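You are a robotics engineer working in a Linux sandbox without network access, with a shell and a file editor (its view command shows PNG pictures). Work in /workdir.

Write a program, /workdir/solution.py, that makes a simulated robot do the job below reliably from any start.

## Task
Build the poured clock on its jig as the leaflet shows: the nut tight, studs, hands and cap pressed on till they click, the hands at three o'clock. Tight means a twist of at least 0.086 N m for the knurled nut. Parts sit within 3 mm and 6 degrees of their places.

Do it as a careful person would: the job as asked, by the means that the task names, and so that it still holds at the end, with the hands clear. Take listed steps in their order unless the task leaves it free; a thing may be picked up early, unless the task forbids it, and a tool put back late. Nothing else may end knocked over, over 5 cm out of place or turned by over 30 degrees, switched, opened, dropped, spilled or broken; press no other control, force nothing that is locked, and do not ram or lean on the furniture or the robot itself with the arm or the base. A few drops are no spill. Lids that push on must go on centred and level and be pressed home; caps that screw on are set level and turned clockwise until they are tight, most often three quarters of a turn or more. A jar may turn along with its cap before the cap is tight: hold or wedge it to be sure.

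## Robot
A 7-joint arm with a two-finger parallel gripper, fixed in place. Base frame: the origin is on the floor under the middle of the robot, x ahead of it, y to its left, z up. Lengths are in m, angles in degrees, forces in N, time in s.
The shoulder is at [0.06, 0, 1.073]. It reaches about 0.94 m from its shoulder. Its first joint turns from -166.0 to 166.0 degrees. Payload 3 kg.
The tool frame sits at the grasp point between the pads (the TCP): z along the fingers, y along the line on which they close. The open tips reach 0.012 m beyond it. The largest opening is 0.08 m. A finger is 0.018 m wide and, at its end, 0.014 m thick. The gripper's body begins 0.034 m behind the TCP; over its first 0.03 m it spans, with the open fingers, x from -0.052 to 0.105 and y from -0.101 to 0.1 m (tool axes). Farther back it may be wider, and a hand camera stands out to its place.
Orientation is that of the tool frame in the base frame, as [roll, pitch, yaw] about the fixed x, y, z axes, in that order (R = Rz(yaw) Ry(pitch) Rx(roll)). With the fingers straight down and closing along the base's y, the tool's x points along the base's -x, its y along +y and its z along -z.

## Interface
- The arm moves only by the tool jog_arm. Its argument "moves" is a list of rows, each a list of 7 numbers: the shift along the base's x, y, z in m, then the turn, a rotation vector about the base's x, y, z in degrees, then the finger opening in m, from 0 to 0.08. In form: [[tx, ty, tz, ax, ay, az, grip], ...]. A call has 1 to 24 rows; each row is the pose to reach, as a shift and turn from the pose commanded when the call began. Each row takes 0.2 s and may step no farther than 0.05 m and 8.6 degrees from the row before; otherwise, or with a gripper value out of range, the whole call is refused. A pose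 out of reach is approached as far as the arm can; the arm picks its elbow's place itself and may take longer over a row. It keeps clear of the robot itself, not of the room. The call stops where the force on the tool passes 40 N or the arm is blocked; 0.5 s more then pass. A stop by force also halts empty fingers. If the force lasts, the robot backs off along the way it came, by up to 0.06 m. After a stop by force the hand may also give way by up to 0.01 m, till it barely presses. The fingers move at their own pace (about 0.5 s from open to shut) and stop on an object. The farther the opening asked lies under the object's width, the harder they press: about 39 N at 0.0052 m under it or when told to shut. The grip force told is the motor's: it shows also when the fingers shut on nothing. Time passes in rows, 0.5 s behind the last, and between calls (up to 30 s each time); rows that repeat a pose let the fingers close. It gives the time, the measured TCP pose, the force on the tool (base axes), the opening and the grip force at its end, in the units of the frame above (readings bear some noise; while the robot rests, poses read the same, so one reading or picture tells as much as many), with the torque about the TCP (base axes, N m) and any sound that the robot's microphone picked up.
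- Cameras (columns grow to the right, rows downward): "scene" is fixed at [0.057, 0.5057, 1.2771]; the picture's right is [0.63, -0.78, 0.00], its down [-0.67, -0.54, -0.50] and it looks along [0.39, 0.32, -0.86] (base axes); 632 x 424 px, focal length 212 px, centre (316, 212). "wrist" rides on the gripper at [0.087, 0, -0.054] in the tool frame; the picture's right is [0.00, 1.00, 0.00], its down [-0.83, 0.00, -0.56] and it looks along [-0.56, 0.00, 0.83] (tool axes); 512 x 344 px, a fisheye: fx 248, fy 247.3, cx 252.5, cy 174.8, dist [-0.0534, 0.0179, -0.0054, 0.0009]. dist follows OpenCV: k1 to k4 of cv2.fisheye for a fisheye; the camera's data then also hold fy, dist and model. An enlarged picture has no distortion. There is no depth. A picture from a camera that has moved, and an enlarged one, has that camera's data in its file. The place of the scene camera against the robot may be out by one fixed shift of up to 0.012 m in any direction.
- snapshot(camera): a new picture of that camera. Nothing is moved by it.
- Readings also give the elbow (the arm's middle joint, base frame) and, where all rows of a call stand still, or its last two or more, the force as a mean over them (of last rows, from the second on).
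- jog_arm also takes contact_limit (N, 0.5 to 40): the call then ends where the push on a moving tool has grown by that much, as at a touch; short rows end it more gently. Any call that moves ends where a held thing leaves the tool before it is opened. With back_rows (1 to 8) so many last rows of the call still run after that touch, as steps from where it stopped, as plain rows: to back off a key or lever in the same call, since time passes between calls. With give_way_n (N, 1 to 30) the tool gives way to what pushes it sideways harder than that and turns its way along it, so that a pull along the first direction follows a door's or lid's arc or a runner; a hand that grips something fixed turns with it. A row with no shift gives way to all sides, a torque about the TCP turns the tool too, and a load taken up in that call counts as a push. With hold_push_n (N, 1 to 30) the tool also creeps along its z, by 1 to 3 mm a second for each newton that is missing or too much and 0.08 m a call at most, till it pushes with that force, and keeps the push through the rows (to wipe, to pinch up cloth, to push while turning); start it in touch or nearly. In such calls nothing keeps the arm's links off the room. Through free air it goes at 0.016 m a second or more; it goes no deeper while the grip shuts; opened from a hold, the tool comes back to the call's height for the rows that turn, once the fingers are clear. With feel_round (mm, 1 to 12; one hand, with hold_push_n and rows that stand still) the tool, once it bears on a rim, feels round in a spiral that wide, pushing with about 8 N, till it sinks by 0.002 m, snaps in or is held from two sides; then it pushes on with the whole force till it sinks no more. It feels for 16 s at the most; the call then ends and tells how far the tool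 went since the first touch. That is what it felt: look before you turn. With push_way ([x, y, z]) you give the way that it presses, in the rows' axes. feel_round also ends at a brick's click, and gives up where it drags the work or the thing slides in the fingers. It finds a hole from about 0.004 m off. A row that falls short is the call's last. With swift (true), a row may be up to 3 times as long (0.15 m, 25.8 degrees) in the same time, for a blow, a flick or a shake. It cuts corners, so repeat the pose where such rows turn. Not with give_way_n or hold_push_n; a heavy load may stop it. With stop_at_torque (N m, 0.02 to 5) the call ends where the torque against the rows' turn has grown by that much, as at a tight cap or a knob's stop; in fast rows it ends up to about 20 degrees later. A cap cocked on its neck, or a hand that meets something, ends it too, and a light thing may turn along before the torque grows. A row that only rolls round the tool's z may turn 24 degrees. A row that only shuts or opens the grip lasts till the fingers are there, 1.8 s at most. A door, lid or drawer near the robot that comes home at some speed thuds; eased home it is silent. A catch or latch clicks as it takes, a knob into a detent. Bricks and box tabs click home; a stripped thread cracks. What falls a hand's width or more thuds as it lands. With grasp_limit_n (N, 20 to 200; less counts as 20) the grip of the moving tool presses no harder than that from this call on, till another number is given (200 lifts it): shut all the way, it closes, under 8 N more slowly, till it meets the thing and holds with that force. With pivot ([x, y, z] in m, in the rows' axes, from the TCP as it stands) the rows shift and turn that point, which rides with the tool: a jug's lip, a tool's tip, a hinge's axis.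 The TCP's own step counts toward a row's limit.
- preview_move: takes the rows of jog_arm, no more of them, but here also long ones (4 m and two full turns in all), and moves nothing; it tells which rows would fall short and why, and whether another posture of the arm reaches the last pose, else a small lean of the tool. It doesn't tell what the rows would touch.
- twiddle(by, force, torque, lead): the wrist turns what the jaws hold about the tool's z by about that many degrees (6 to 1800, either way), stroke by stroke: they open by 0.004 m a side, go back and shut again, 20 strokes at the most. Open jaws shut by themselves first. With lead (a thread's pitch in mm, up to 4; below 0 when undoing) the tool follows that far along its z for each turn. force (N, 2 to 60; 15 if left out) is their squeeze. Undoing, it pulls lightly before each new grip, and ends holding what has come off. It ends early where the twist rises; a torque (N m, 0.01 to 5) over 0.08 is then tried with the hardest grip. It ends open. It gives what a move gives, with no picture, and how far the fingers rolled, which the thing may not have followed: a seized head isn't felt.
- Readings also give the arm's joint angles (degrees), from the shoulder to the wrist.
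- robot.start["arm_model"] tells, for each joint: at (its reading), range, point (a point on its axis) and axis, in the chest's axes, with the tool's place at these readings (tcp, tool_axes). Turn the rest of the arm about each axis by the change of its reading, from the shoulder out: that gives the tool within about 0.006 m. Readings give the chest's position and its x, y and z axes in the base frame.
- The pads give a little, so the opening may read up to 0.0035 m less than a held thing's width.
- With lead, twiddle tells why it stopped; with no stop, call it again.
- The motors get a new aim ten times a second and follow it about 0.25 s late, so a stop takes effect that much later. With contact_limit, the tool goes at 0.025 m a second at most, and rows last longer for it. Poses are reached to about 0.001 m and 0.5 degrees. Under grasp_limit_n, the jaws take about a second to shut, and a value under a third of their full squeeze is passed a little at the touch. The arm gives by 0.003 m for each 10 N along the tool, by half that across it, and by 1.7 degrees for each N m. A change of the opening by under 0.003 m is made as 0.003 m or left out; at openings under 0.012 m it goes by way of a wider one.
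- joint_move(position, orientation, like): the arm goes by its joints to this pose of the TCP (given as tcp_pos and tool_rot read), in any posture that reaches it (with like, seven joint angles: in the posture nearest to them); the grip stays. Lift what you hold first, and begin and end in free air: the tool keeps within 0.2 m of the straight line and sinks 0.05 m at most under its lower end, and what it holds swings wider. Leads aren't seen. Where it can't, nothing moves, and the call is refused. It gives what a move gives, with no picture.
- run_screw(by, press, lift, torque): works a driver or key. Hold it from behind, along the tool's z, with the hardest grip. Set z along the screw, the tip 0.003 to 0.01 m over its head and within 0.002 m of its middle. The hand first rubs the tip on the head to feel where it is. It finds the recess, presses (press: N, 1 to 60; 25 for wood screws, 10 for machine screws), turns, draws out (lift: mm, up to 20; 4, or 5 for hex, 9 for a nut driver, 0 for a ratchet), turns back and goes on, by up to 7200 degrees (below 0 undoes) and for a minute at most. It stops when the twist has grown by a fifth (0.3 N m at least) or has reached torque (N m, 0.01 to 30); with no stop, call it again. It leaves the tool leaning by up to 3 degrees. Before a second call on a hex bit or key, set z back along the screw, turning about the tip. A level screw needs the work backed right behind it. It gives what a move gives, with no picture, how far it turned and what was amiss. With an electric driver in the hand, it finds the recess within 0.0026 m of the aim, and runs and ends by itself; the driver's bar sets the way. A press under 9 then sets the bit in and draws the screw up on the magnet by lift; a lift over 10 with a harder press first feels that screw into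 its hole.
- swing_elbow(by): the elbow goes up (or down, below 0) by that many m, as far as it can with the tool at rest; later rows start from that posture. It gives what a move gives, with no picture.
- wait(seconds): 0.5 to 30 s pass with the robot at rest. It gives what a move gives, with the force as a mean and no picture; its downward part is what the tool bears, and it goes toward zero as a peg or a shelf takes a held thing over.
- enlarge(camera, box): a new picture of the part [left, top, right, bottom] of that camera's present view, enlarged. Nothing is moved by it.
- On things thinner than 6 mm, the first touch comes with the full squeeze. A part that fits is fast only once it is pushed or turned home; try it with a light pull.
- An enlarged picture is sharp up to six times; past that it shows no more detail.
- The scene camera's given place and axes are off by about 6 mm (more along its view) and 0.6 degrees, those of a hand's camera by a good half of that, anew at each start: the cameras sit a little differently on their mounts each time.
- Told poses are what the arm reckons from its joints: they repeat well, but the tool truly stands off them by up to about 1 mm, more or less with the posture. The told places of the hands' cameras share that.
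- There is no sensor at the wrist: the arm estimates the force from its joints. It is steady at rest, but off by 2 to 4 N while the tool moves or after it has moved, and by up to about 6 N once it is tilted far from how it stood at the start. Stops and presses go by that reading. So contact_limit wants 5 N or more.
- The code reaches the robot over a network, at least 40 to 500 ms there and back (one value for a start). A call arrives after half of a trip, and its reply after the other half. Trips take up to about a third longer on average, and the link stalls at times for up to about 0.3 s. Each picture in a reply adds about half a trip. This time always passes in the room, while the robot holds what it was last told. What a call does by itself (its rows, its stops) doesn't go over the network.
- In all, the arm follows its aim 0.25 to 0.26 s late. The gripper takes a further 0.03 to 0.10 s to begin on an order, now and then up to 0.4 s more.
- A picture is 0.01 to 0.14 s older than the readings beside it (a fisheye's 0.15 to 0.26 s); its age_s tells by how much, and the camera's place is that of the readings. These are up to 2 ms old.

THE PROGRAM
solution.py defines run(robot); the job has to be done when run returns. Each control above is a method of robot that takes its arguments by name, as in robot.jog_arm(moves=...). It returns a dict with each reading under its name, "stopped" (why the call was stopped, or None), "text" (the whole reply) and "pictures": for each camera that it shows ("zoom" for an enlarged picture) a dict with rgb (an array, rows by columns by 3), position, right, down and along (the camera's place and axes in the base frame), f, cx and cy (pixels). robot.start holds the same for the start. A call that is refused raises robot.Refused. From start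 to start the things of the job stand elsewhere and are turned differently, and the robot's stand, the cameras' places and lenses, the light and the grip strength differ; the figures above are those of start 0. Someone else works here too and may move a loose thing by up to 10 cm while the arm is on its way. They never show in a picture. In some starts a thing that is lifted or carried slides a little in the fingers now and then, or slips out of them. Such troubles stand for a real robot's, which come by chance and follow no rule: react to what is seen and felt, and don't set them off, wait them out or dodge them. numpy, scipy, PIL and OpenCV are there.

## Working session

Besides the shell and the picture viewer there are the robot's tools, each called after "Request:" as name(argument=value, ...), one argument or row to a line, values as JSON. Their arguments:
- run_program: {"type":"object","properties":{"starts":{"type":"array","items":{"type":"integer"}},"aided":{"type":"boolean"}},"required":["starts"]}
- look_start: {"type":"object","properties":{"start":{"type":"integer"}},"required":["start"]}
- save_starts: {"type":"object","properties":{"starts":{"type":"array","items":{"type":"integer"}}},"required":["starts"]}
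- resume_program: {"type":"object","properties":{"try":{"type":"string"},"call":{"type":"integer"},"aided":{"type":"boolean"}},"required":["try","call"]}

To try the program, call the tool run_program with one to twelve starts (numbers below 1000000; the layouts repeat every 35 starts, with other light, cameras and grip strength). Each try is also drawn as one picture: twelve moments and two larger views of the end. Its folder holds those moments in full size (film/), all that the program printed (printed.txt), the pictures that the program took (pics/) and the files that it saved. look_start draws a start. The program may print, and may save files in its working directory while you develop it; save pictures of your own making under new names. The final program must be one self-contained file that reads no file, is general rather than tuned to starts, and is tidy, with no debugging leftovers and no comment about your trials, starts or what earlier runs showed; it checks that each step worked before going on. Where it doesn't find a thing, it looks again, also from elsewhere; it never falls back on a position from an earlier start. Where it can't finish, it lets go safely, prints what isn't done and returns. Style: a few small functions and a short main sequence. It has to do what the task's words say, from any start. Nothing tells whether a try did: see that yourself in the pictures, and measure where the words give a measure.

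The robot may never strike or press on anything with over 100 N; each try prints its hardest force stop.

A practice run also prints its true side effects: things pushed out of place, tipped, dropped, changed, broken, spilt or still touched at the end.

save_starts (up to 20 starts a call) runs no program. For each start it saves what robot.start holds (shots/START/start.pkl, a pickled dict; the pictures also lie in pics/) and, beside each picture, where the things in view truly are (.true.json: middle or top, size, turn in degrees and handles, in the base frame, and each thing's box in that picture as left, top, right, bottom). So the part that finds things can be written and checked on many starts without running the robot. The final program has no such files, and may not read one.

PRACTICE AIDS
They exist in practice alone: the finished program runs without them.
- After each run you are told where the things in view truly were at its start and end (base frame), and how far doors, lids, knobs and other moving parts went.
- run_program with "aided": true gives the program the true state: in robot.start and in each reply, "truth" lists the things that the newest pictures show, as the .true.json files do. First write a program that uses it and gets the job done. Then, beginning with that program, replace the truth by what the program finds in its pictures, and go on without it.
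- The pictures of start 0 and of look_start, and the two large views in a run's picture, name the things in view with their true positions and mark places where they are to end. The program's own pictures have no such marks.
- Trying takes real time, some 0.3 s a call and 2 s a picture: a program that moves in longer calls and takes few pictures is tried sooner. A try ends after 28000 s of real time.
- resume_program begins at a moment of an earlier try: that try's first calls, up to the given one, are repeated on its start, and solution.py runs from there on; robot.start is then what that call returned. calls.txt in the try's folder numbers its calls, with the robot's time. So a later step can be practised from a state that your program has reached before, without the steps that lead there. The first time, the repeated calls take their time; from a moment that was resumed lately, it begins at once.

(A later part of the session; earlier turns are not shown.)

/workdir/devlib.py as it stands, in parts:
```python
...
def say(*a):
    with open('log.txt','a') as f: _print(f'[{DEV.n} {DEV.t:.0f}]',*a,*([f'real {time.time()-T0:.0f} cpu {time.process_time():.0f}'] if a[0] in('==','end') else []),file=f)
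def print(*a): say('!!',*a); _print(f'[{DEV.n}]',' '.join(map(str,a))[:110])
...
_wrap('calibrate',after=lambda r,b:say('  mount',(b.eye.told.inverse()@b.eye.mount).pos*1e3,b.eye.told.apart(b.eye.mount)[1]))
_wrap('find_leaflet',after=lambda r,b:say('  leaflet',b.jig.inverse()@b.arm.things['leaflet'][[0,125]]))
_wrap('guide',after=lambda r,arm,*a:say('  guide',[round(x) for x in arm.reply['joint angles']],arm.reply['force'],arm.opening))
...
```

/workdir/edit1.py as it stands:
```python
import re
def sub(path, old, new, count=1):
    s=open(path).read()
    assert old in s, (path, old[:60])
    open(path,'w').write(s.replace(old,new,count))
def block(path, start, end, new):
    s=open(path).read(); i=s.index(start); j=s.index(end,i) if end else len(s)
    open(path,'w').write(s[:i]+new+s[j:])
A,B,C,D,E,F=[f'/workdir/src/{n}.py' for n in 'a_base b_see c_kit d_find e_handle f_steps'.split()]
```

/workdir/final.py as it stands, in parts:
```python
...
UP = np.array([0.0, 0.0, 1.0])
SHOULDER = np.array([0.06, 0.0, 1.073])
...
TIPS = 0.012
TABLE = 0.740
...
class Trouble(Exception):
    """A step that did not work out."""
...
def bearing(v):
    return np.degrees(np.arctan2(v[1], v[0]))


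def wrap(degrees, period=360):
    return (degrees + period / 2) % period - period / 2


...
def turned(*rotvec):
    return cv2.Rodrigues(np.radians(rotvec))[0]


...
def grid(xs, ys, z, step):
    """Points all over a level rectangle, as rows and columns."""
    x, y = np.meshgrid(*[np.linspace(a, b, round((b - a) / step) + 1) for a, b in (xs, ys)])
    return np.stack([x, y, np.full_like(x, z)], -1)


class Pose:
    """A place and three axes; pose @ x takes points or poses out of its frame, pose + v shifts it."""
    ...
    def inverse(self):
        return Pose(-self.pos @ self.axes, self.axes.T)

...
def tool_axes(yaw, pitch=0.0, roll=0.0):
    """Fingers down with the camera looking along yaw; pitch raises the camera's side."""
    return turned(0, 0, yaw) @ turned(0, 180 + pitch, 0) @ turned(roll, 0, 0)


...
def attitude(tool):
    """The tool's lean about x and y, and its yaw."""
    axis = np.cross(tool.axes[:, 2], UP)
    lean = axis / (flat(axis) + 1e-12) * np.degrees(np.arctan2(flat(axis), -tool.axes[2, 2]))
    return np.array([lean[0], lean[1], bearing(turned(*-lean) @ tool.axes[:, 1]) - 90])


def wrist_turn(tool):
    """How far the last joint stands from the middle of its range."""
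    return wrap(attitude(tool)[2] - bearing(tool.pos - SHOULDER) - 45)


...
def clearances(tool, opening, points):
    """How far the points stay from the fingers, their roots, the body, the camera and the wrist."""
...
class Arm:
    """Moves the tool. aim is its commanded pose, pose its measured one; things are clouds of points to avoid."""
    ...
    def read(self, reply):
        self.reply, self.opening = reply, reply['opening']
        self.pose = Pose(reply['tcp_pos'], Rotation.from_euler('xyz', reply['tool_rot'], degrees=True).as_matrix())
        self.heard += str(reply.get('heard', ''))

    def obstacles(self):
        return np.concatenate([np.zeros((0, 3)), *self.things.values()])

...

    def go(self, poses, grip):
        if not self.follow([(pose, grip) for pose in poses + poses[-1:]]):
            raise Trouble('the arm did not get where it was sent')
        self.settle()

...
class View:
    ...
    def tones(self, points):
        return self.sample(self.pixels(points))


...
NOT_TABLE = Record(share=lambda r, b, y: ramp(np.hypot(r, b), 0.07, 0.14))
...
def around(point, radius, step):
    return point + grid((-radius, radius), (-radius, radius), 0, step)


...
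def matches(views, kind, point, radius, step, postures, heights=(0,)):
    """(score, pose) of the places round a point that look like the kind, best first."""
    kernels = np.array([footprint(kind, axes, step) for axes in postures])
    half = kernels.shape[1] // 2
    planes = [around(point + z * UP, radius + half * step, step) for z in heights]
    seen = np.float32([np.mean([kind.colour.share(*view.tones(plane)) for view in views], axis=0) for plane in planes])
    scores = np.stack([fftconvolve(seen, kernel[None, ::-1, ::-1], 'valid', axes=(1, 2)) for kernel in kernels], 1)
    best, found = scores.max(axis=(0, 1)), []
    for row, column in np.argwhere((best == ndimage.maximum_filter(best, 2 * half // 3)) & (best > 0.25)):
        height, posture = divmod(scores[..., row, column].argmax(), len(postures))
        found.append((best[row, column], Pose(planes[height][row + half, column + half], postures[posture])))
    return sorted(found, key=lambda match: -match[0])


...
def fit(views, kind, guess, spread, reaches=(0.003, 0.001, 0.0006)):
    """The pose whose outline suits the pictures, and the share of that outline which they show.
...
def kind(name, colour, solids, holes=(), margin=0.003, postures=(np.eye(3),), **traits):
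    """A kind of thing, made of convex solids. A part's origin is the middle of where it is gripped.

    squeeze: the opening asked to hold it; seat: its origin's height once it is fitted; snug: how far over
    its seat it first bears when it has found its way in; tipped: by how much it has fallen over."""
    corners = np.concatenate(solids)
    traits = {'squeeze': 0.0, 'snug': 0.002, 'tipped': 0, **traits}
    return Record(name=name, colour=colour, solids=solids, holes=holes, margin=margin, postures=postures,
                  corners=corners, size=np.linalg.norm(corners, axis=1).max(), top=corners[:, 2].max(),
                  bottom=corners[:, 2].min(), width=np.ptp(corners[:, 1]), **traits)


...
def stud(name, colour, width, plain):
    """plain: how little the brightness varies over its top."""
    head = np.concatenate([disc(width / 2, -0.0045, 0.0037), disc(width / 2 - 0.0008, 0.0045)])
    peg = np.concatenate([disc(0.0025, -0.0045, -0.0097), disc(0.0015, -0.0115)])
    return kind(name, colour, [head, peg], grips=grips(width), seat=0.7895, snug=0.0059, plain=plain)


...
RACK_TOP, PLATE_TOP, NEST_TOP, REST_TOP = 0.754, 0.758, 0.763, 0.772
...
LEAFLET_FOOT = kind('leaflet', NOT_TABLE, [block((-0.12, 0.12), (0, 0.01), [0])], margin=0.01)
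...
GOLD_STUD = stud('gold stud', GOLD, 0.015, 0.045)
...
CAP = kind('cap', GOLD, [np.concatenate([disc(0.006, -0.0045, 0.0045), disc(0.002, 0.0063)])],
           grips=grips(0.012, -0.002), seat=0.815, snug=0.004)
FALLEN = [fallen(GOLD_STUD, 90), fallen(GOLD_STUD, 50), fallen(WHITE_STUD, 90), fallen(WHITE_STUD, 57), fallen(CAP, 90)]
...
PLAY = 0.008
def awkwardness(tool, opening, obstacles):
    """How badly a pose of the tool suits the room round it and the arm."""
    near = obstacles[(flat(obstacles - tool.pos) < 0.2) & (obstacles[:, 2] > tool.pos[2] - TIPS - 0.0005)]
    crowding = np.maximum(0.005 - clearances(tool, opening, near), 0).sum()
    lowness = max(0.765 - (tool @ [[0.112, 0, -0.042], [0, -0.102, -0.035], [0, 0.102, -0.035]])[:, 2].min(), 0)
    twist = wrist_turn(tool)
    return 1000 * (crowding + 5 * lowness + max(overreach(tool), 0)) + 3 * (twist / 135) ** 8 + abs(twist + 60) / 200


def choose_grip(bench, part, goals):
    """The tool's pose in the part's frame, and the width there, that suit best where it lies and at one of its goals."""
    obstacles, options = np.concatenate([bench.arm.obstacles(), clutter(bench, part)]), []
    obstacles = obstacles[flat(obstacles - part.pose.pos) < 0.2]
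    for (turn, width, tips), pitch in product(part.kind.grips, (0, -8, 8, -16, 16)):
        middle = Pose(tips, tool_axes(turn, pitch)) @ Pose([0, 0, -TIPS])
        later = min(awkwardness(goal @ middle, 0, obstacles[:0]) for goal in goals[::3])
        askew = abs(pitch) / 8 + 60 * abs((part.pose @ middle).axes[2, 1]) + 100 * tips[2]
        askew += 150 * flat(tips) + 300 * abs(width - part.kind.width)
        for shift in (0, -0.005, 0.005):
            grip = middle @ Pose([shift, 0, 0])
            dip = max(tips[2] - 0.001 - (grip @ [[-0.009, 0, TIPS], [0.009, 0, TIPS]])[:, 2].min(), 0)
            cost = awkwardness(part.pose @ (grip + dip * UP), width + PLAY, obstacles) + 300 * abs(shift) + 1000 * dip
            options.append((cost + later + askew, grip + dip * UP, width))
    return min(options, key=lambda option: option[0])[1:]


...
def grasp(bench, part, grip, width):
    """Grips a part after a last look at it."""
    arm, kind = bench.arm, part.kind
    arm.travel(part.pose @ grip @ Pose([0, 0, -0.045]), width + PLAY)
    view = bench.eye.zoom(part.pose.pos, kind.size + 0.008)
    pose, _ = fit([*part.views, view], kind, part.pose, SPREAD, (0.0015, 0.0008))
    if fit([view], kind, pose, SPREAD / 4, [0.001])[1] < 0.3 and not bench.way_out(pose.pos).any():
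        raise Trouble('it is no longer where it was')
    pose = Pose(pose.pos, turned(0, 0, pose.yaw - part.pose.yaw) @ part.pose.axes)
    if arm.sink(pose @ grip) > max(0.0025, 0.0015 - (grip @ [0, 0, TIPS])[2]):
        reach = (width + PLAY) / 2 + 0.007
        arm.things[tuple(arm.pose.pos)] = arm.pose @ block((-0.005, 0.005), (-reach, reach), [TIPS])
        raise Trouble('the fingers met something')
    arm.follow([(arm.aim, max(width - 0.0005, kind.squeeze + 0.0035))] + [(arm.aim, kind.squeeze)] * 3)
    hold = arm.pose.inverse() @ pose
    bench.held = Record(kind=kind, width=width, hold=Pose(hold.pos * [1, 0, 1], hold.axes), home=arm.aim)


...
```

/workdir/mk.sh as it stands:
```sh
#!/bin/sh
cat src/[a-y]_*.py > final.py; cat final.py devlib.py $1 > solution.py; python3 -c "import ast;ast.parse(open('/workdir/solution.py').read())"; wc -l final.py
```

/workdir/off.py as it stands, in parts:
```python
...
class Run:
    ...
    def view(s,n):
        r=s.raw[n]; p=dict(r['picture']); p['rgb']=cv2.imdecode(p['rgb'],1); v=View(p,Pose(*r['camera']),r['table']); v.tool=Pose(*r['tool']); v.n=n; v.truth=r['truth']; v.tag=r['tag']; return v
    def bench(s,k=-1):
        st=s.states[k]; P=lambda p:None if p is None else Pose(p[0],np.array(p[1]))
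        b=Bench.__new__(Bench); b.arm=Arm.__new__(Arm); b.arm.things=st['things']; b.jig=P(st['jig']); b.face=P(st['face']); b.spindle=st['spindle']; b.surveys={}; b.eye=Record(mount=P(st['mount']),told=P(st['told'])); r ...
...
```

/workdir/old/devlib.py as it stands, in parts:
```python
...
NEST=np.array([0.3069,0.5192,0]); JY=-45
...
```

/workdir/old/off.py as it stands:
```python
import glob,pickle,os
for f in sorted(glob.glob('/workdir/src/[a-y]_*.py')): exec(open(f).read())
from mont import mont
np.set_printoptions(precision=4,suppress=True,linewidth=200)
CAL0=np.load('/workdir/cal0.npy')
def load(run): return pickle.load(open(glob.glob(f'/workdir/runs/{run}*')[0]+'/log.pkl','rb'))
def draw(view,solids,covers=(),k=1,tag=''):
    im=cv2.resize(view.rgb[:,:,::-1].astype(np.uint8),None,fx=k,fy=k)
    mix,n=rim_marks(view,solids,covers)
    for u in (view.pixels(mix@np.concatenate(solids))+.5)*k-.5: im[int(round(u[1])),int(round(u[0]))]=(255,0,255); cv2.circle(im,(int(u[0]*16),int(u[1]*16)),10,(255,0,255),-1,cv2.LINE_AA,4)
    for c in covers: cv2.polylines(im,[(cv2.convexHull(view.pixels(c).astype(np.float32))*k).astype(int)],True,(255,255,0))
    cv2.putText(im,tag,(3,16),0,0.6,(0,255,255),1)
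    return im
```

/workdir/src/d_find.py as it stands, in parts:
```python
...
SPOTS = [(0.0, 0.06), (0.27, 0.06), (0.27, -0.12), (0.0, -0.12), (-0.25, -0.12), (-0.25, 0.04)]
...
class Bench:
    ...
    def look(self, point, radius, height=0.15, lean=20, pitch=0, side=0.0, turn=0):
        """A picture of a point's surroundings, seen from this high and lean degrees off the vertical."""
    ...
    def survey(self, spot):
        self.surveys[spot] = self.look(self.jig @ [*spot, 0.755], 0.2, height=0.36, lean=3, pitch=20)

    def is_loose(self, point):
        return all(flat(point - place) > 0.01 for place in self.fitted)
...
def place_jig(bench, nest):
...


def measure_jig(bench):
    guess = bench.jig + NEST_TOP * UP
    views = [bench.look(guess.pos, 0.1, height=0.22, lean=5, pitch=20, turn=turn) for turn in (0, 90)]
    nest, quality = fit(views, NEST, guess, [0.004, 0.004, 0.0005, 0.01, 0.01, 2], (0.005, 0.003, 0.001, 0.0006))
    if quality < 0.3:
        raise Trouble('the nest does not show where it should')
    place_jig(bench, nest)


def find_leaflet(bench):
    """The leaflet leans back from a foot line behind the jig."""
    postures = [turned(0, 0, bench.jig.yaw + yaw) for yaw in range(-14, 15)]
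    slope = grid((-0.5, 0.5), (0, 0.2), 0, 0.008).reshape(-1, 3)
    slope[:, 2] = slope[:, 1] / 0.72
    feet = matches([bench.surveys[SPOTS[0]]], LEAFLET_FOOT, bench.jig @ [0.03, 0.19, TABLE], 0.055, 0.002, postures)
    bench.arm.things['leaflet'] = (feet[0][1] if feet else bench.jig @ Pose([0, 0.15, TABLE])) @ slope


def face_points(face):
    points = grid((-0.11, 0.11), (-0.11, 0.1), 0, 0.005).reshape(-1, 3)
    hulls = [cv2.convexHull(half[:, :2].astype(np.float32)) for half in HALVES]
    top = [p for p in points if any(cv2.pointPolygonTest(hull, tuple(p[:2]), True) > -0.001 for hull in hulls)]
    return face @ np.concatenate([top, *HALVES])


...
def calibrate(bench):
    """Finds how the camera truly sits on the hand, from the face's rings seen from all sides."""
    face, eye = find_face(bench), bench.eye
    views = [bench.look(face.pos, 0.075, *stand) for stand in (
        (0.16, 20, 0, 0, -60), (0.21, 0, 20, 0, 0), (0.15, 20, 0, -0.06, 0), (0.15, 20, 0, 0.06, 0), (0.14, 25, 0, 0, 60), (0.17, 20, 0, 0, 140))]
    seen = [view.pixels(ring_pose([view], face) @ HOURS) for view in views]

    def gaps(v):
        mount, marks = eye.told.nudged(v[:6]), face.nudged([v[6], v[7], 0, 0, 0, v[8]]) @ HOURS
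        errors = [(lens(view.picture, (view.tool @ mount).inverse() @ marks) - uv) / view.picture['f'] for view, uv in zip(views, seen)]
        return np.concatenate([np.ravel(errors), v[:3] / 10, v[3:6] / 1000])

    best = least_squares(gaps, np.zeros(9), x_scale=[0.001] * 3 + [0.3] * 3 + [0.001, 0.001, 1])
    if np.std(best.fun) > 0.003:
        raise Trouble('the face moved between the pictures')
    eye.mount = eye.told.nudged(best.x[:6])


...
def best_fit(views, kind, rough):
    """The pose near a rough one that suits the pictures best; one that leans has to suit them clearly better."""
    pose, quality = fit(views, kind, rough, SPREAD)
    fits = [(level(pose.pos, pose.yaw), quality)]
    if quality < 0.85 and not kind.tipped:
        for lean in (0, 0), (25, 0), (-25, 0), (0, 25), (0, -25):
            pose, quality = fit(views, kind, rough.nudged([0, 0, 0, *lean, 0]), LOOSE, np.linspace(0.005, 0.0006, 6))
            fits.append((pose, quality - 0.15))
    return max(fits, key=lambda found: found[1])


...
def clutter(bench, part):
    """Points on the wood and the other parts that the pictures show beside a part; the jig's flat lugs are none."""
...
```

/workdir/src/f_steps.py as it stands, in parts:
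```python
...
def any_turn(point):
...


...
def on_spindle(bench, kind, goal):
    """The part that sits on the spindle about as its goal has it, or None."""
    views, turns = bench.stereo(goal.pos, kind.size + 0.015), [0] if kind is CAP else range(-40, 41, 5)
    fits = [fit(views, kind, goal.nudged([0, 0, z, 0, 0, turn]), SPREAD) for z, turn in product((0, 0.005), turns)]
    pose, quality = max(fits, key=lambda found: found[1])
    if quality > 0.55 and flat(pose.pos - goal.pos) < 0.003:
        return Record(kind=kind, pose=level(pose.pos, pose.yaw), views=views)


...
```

```bash
cd /workdir; cat > ed41.py <<'E'
from edit1 import *
block(D,'def find_leaflet','def face_points','''def find_leaflet(bench):
    """The leaflet leans back from a foot line behind the jig, and ends where the table shows again."""
    postures = [turned(0, 0, bench.jig.yaw + yaw) for yaw in range(-14, 15)]
    feet = matches([bench.surveys[SPOTS[0]]], LEAFLET_FOOT, bench.jig @ [0, 0.19, TABLE], 0.055, 0.002, postures)
    foot, ends = feet[0][1] if feet else bench.jig @ Pose([0, 0.15, TABLE]), []
    for side in (-1, 1):
        strip = grid((0, 0.4), (0.006, 0.014), 0.014, 0.004) * [side, 1, 1]
        shares = np.max([NOT_TABLE.share(*view.tones(foot @ strip)).mean(axis=0) for view in bench.surveys.values()], axis=0)
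        ends.append(strip[0, np.argmax(shares < 0.5) - 1, 0])
    slope = grid(ends, (0, 0.2), 0, 0.008).reshape(-1, 3)
    bench.arm.things['leaflet'] = foot @ (slope + slope[:, 1:2] / 0.72 * UP)


''')
block(D,'def measure_jig','def find_leaflet','''def measure_jig(bench):
    guess = bench.jig + NEST_TOP * UP
    views = [bench.look(guess.pos, 0.1, height=0.22, lean=5, pitch=20, turn=turn) for turn in (0, 90)]
    nest, quality = best([fit(views, NEST, guess + shift, [0.004, 0.004, 0.0005, 0.01, 0.01, 2], (0.005, 0.003, 0.001, 0.0006))
                          for shift in around(0, 0.005, 0.005).reshape(-1, 3)])
    if quality < 0.5:
        raise Trouble('the nest does not show where it should')
    place_jig(bench, nest)


''')
open(B,'a').write('''

def best(fits):
    return max(fits, key=lambda found: found[1])
''')
sub(D,"    return max(fits, key=lambda found: found[1])\n","    return best(fits)\n")
sub(F,"    pose, quality = max(fits, key=lambda found: found[1])\n","    pose, quality = best(fits)\n")
sub(D,"    best = least_squares(gaps","    solved = least_squares(gaps"); sub(D,"np.std(best.fun)","np.std(solved.fun)"); sub(D,"best.x[:6]","solved.x[:6]")
sub(B,"    best, found = scores.max(axis=(0, 1)), []","    tops, found = scores.max(axis=(0, 1)), []")
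sub(B,"(best == ndimage.maximum_filter(best, 2 * half // 3)) & (best > 0.25)","(tops == ndimage.maximum_filter(tops, 2 * half // 3)) & (tops > 0.25)")
sub(B,"found.append((best[row, column]","found.append((tops[row, column]")
sub(D,'''height=0.36, lean=3, pitch=20)
''','''height=0.36, lean=3, pitch=20)
        self.arm.straighten()
''')
sub(A,'''    def go(self, poses, grip):''','''    def straighten(self):
        """Brings a twisted arm back to a plain posture; the hand has to be high over the table."""
        if abs(self.reply['joint angles'][2]) > 45:
            like = [bearing(self.pose.pos - SHOULDER), 10, 0, 115, 0, 55, -45 - wrist_turn(self.pose)]
            with suppress(self.robot.Refused):
                self.read(self.robot.joint_move(position=self.reply['tcp_pos'], orientation=self.reply['tool_rot'], like=like))
                self.aim, self.rests = self.pose, 0

    def go(self, poses, grip):''')
sub(E,"    crowding = np.maximum(0.005 - clearances(tool, opening, near), 0).sum()\n","    room = clearances(tool, opening, near)\n    crowding = np.maximum(0.005 - room, 0).sum() + 3 * np.maximum(-room, 0).sum()\n")
sub(E,'''        middle = Pose(tips, tool_axes(turn, pitch)) @ Pose([0, 0, -TIPS])
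''','''        roll = np.degrees(np.arcsin((part.pose.axes @ tool_axes(turn))[2, 1]))
        middle = Pose(tips, tool_axes(turn, pitch, roll * part.kind.rights_itself)) @ Pose([0, 0, -TIPS])
''')
sub(E,"abs(pitch) / 8 + 60 * abs((part.pose @ middle).axes[2, 1]) + 100 * tips[2]","abs(pitch) / 8 + abs(roll) / (4 if part.kind.rights_itself else 1) + 100 * tips[2]")
sub(E,"> max(0.0025, 0.0015 - (grip @ [0, 0, TIPS])[2]):","> max(0.004 if kind.tipped else 0.0025, 0.0015 - (grip @ [0, 0, TIPS])[2]):")
sub(E,'''    bench.held = Record(kind=kind, width=width, hold=Pose(hold.pos * [1, 0, 1], hold.axes), home=arm.aim)
''','''    squared = turned(-np.degrees(np.arcsin(hold.axes[1, 2])), 0, 0) @ hold.axes
    bench.held = Record(kind=kind, width=width, hold=Pose(hold.pos * [1, 0, 1], squared), home=arm.aim)
''')
sub(C,'''    its seat it first bears when it has found its way in; tipped: by how much it has fallen over."""''','''    its seat it first bears when it has found its way in; tipped: by how much it has fallen over;
    rights_itself: if it leans, the closing pads set it upright."""''')
sub(C,"'tipped': 0, **traits}","'tipped': 0, 'rights_itself': False, **traits}")
sub(C,"snug=0.0059, plain=plain)","snug=0.0059, plain=plain, rights_itself=True)")
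sub(C,"seat=0.815, snug=0.004)","seat=0.815, snug=0.004, rights_itself=True)")
E
python3 ed41.py; sed -i "s/b.arm.things\['leaflet'\]\[\[0,125\]\]))/b.arm.things['leaflet'][[0,-1]].ravel()[[0,1,2]].reshape(3),len(b.arm.things['leaflet'])\/26*.008))/" devlib.py; cat >> devlib.py <<'E'
_str=Arm.straighten
def _straighten(s):
    j=s.reply['joint angles']; _str(s)
    if abs(j[2])>45: say('  straighten',j,s.reply['joint angles'])
Arm.straighten=_straighten
E
./mk.sh; cat > w8.py <<'E'
exec(open('/workdir/off.py').read())
R=Run('038_start27'); k=[i for i,s in enumerate(R.states) if s['call']==95][0]; b=R.bench(k); b.fitted=R.states[k]['fitted']
b.arm.things['leaflet']=b.arm.things['leaflet'][np.abs((b.jig.inverse()@b.arm.things['leaflet'])[:,0]+.04)<.22]
for ns in (53,54),(60,61):
    views=[R.view(n) for n in ns]
    pose,q=best_fit(views,GOLD_STUD,Pose([0.5997,0.2571,0.7514])); part=Record(kind=GOLD_STUD,pose=pose,views=views)
    g,w=choose_grip(b,part,any_turn(b.jig@[0.2,-0.05,0.759])); t=pose@g
    print(q,b.jig.axes.T@pose.axes[:,2],'yaw',round(wrap(attitude(t)[2]-b.jig.yaw-90)),'lean',attitude(t)[:2],'roll',t.axes[2,1],'tips',b.jig.inverse()@t@[0,0,TIPS],g.inverse().pos,clearances(t,w+PLAY,np.array([p for p in np.concatenate([b.arm.obstacles(),clutter(b,part)]) if p[2]>t.pos[2]-TIPS-0.0005])))
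    hold=g.inverse(); print(hold.axes[:,2],(turned(-np.degrees(np.arcsin(hold.axes[1, 2])), 0, 0) @ hold.axes)[:,2])
R=Run('038_start22'); f=[f for f in R.fits if f['who']=='measure_jig'][0]; views=[R.view(n) for n in f['views']]
t0=time.time()
print([(p.pos,round(q,2)) for p,q in [fit(views, NEST, Pose(*f['guess']) + shift, [0.004, 0.004, 0.0005, 0.01, 0.01, 2], (0.005, 0.003, 0.001, 0.0006)) for shift in around(0, 0.005, 0.005).reshape(-1, 3)]],time.time()-t0)
E
python3 w8.py; tail -12 devlib.py | cut -c1-150; grep -n "leaflet" devlib.py
```

```text
1357 final.py
0.7137361022730383 [-0.0608 -0.39    0.9188] yaw 102 lean [-8.5658 -2.1488] roll -0.004628171947032599 tips [0.0983 0.0171 0.7507] [-0.005   0.0005  0.0106] [-0.0014  0.0047  0.0176  0.0196  0.032 ]
[-0.      0.3637 -0.9315] [-0.  0. -1.]
0.7314251728150886 [-0.0452 -0.378   0.9247] yaw 103 lean [-7.6034 -1.9293] roll -0.0035579933214234722 tips [0.0983 0.0171 0.7505] [-0.005   0.0005  0.0106] [-0.0015  0.005   0.0179  0.02    0.0333]
[-0.      0.3554 -0.9347] [-0.  0. -1.]
[(array([0.5854, 0.1999, 0.7627]), np.float64(0.98)), (array([0.5854, 0.1999, 0.7627]), np.float64(0.98)), (array([0.5947, 0.1999, 0.7627]), np.float64(0.29)), (array([0.5855, 0.2016, 0.7626]), np.float64(0.48)), (array([0.5874, 0.2031, 0.763 ]), np.float64(0.23)), (array([0.5947, 0.2045, 0.763 ]), np.float64(0.16)), (array([0.5855, 0.2102, 0.7629]), np.float64(0.22)), (array([0.5856, 0.2106, 0.7629]), np.float64(0.22)), (array([0.5958, 0.2118, 0.763 ]), np.float64(0.03))] 2.234727621078491
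    for i,s in enumerate(STEPS): STEPS[i]=tuple(globals()[x.__name__] if callable(x) else x for x in s)
_relink()
_run=run
def run(robot):
    try: _run(Spy(robot))
    except Exception: traceback.print_exc(file=sys.stdout)
    say('end')
_str=Arm.straighten
def _straighten(s):
    j=s.reply['joint angles']; _str(s)
    if abs(j[2])>45: say('  straighten',j,s.reply['joint angles'])
Arm.straighten=_straighten
71:_wrap('find_leaflet',after=lambda r,b:say('  leaflet',b.jig.inverse()@b.arm.things['leaflet'][[0,-1]].ravel()[[0,1,2]].reshape(3),len(b.arm.things['leaflet'])/26*.008))
```

```bash
cd /workdir; sed -i 's/around(0, 0.005, 0.005)/around(0, 0.008, 0.004)/' src/d_find.py; sed -i '/^R=Run(.038_start22/,$d' w8.py; cat >> w8.py <<'E'
ob=b.arm.obstacles(); cl=clutter(b,part); J=b.jig.inverse()
print('clutter',len(cl)); c=J@cl
for z in set(np.round(c[:,2],4)): print(z,c[np.abs(c[:,2]-z)<1e-4].min(0),c[np.abs(c[:,2]-z)<1e-4].max(0))
print(J@pose.pos)
for turn in (0,15,345,165,180,195):
  for pitch in (-8,0,8):
    roll = np.degrees(np.arcsin((pose.axes @ tool_axes(turn))[2, 1]))
    m=Pose([0,0,-.0015], tool_axes(turn, pitch, roll)) @ Pose([0, 0, -TIPS])
    for sh in (-.005,.005):
        t=pose@m@Pose([sh,0,0])
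        if (J@t.pos)[0]>.094: print(turn,pitch,sh,round(wrap(attitude(t)[2]-b.jig.yaw-90)),np.round(J@t@[0,0,TIPS],4),round(awkwardness(t,.023,ob),1),round(awkwardness(t,.023,cl),1),round(wrist_turn(t)))
E
python3 w8.py
```

```text
0.7137361022730383 [-0.0608 -0.39    0.9188] yaw 102 lean [-8.5658 -2.1488] roll -0.004628171947032599 tips [0.0983 0.0171 0.7507] [-0.005   0.0005  0.0106] [-0.0014  0.0047  0.0176  0.0196  0.032 ]
[-0.      0.3637 -0.9315] [-0.  0. -1.]
0.7314251728150886 [-0.0452 -0.378   0.9247] yaw 103 lean [-7.6034 -1.9293] roll -0.0035579933214234722 tips [0.0983 0.0171 0.7505] [-0.005   0.0005  0.0106] [-0.0015  0.005   0.0179  0.02    0.0333]
[-0.      0.3554 -0.9347] [-0.  0. -1.]
clutter 362
0.754 [0.0584 0.0118 0.754 ] [0.0852 0.0505 0.754 ]
[0.0934 0.0155 0.7512]
15 -8 0.005 17 [0.0947 0.0119 0.7474] 163.7 137.7 -54
15 0 0.005 16 [0.0947 0.0116 0.748 ] 67.0 52.1 -55
15 8 0.005 15 [0.0947 0.0113 0.7487] 47.2 23.0 -56
195 -8 -0.005 -165 [0.0947 0.0113 0.7487] 49.6 25.4 124
195 0 -0.005 -164 [0.0947 0.0116 0.748 ] 38.1 23.2 125
195 8 -0.005 -163 [0.0947 0.0119 0.7474] 46.0 20.0 126
```

```bash
cd /workdir; sed -i 's/for turn in (0,15,345,165,180,195)/for turn in (75,90,105,270)/' w8.py; python3 w8.py | tail -14
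```

```text
0.754 [0.0584 0.0118 0.754 ] [0.0852 0.0505 0.754 ]
[0.0934 0.0155 0.7512]
75 -8 0.005 78 [0.0982 0.015  0.7489] 4.0 0.3 8
75 0 0.005 75 [0.0983 0.0148 0.7495] 8.9 0.8 5
75 8 0.005 72 [0.0982 0.0145 0.7502] 16.8 1.7 2
90 -8 0.005 92 [0.0984 0.0162 0.7494] 1.1 1.7 22
90 0 0.005 89 [0.0984 0.0159 0.75  ] 1.9 1.1 19
90 8 0.005 86 [0.0983 0.0157 0.7507] 4.0 1.2 15
105 -8 0.005 106 [0.0982 0.0174 0.7499] 11.2 12.4 36
105 0 0.005 103 [0.0983 0.0171 0.7505] 11.2 11.5 33
105 8 0.005 100 [0.0982 0.0169 0.7511] 14.8 9.2 30
270 -8 -0.005 -94 [0.0983 0.0157 0.7507] 41.8 15.9 -165
270 0 -0.005 -91 [0.0984 0.0159 0.75  ] 55.4 13.7 -161
270 8 -0.005 -88 [0.0984 0.0162 0.7494] 31.9 12.4 -158
```

```bash
cd /workdir; cat > ed42.py <<'E'
from edit1 import *
block(E,"        roll = np.degrees(np.arcsin((part.pose.axes","        askew = abs(pitch)",'''        middle = Pose(tips, tool_axes(turn, pitch)) @ Pose([0, 0, -TIPS])
        later = min(awkwardness(goal @ middle, 0, obstacles[:0]) for goal in goals[::3])
        roll = np.degrees(np.arcsin((part.pose @ middle).axes[2, 1]))
        if part.kind.rights_itself:
            middle = Pose(tips, tool_axes(turn, pitch, roll)) @ Pose([0, 0, -TIPS])
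''')
E
python3 ed42.py; ./mk.sh; python3 w8.py | head -4; sed -n '/^def choose_grip/,/^def safe_h/p' src/e_handle.py
```

```text
1359 final.py
0.7137361022730383 [-0.0608 -0.39    0.9188] yaw 88 lean [-3.1011  0.0515] roll -0.0006222542756586936 tips [0.0985 0.0159 0.7502] [-0.005   0.0006  0.0106] [0.0033 0.0085 0.0193 0.0248 0.0409]
[-0.      0.391  -0.9204] [-0. -0. -1.]
0.7314251728150886 [-0.0452 -0.378   0.9247] yaw 89 lean [-2.2809  0.0316] roll -0.0003241488140542052 tips [0.0984 0.0159 0.75  ] [-0.005   0.0006  0.0106] [0.0035 0.0088 0.02   0.0256 0.0421]
[-0.      0.3786 -0.9256] [-0.  0. -1.]
def choose_grip(bench, part, goals):
    """The tool's pose in the part's frame, and the width there, that suit best where it lies and at one of its goals."""
    obstacles, options = np.concatenate([bench.arm.obstacles(), clutter(bench, part)]), []
    obstacles = obstacles[flat(obstacles - part.pose.pos) < 0.2]
    for (turn, width, tips), pitch in product(part.kind.grips, (0, -8, 8, -16, 16)):
        middle = Pose(tips, tool_axes(turn, pitch)) @ Pose([0, 0, -TIPS])
        later = min(awkwardness(goal @ middle, 0, obstacles[:0]) for goal in goals[::3])
        roll = np.degrees(np.arcsin((part.pose @ middle).axes[2, 1]))
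        if part.kind.rights_itself:
            middle = Pose(tips, tool_axes(turn, pitch, roll)) @ Pose([0, 0, -TIPS])
        askew = abs(pitch) / 8 + abs(roll) / (4 if part.kind.rights_itself else 1) + 100 * tips[2]
        askew += 150 * flat(tips) + 300 * abs(width - part.kind.width)
        for shift in (0, -0.005, 0.005):
            grip = middle @ Pose([shift, 0, 0])
            dip = max(tips[2] - 0.001 - (grip @ [[-0.009, 0, TIPS], [0.009, 0, TIPS]])[:, 2].min(), 0)
            cost = awkwardness(part.pose @ (grip + dip * UP), width + PLAY, obstacles) + 300 * abs(shift) + 1000 * dip
            options.append((cost + later + askew, grip + dip * UP, width))
    return min(options, key=lambda option: option[0])[1:]


def safe_height(bench, tool):
```

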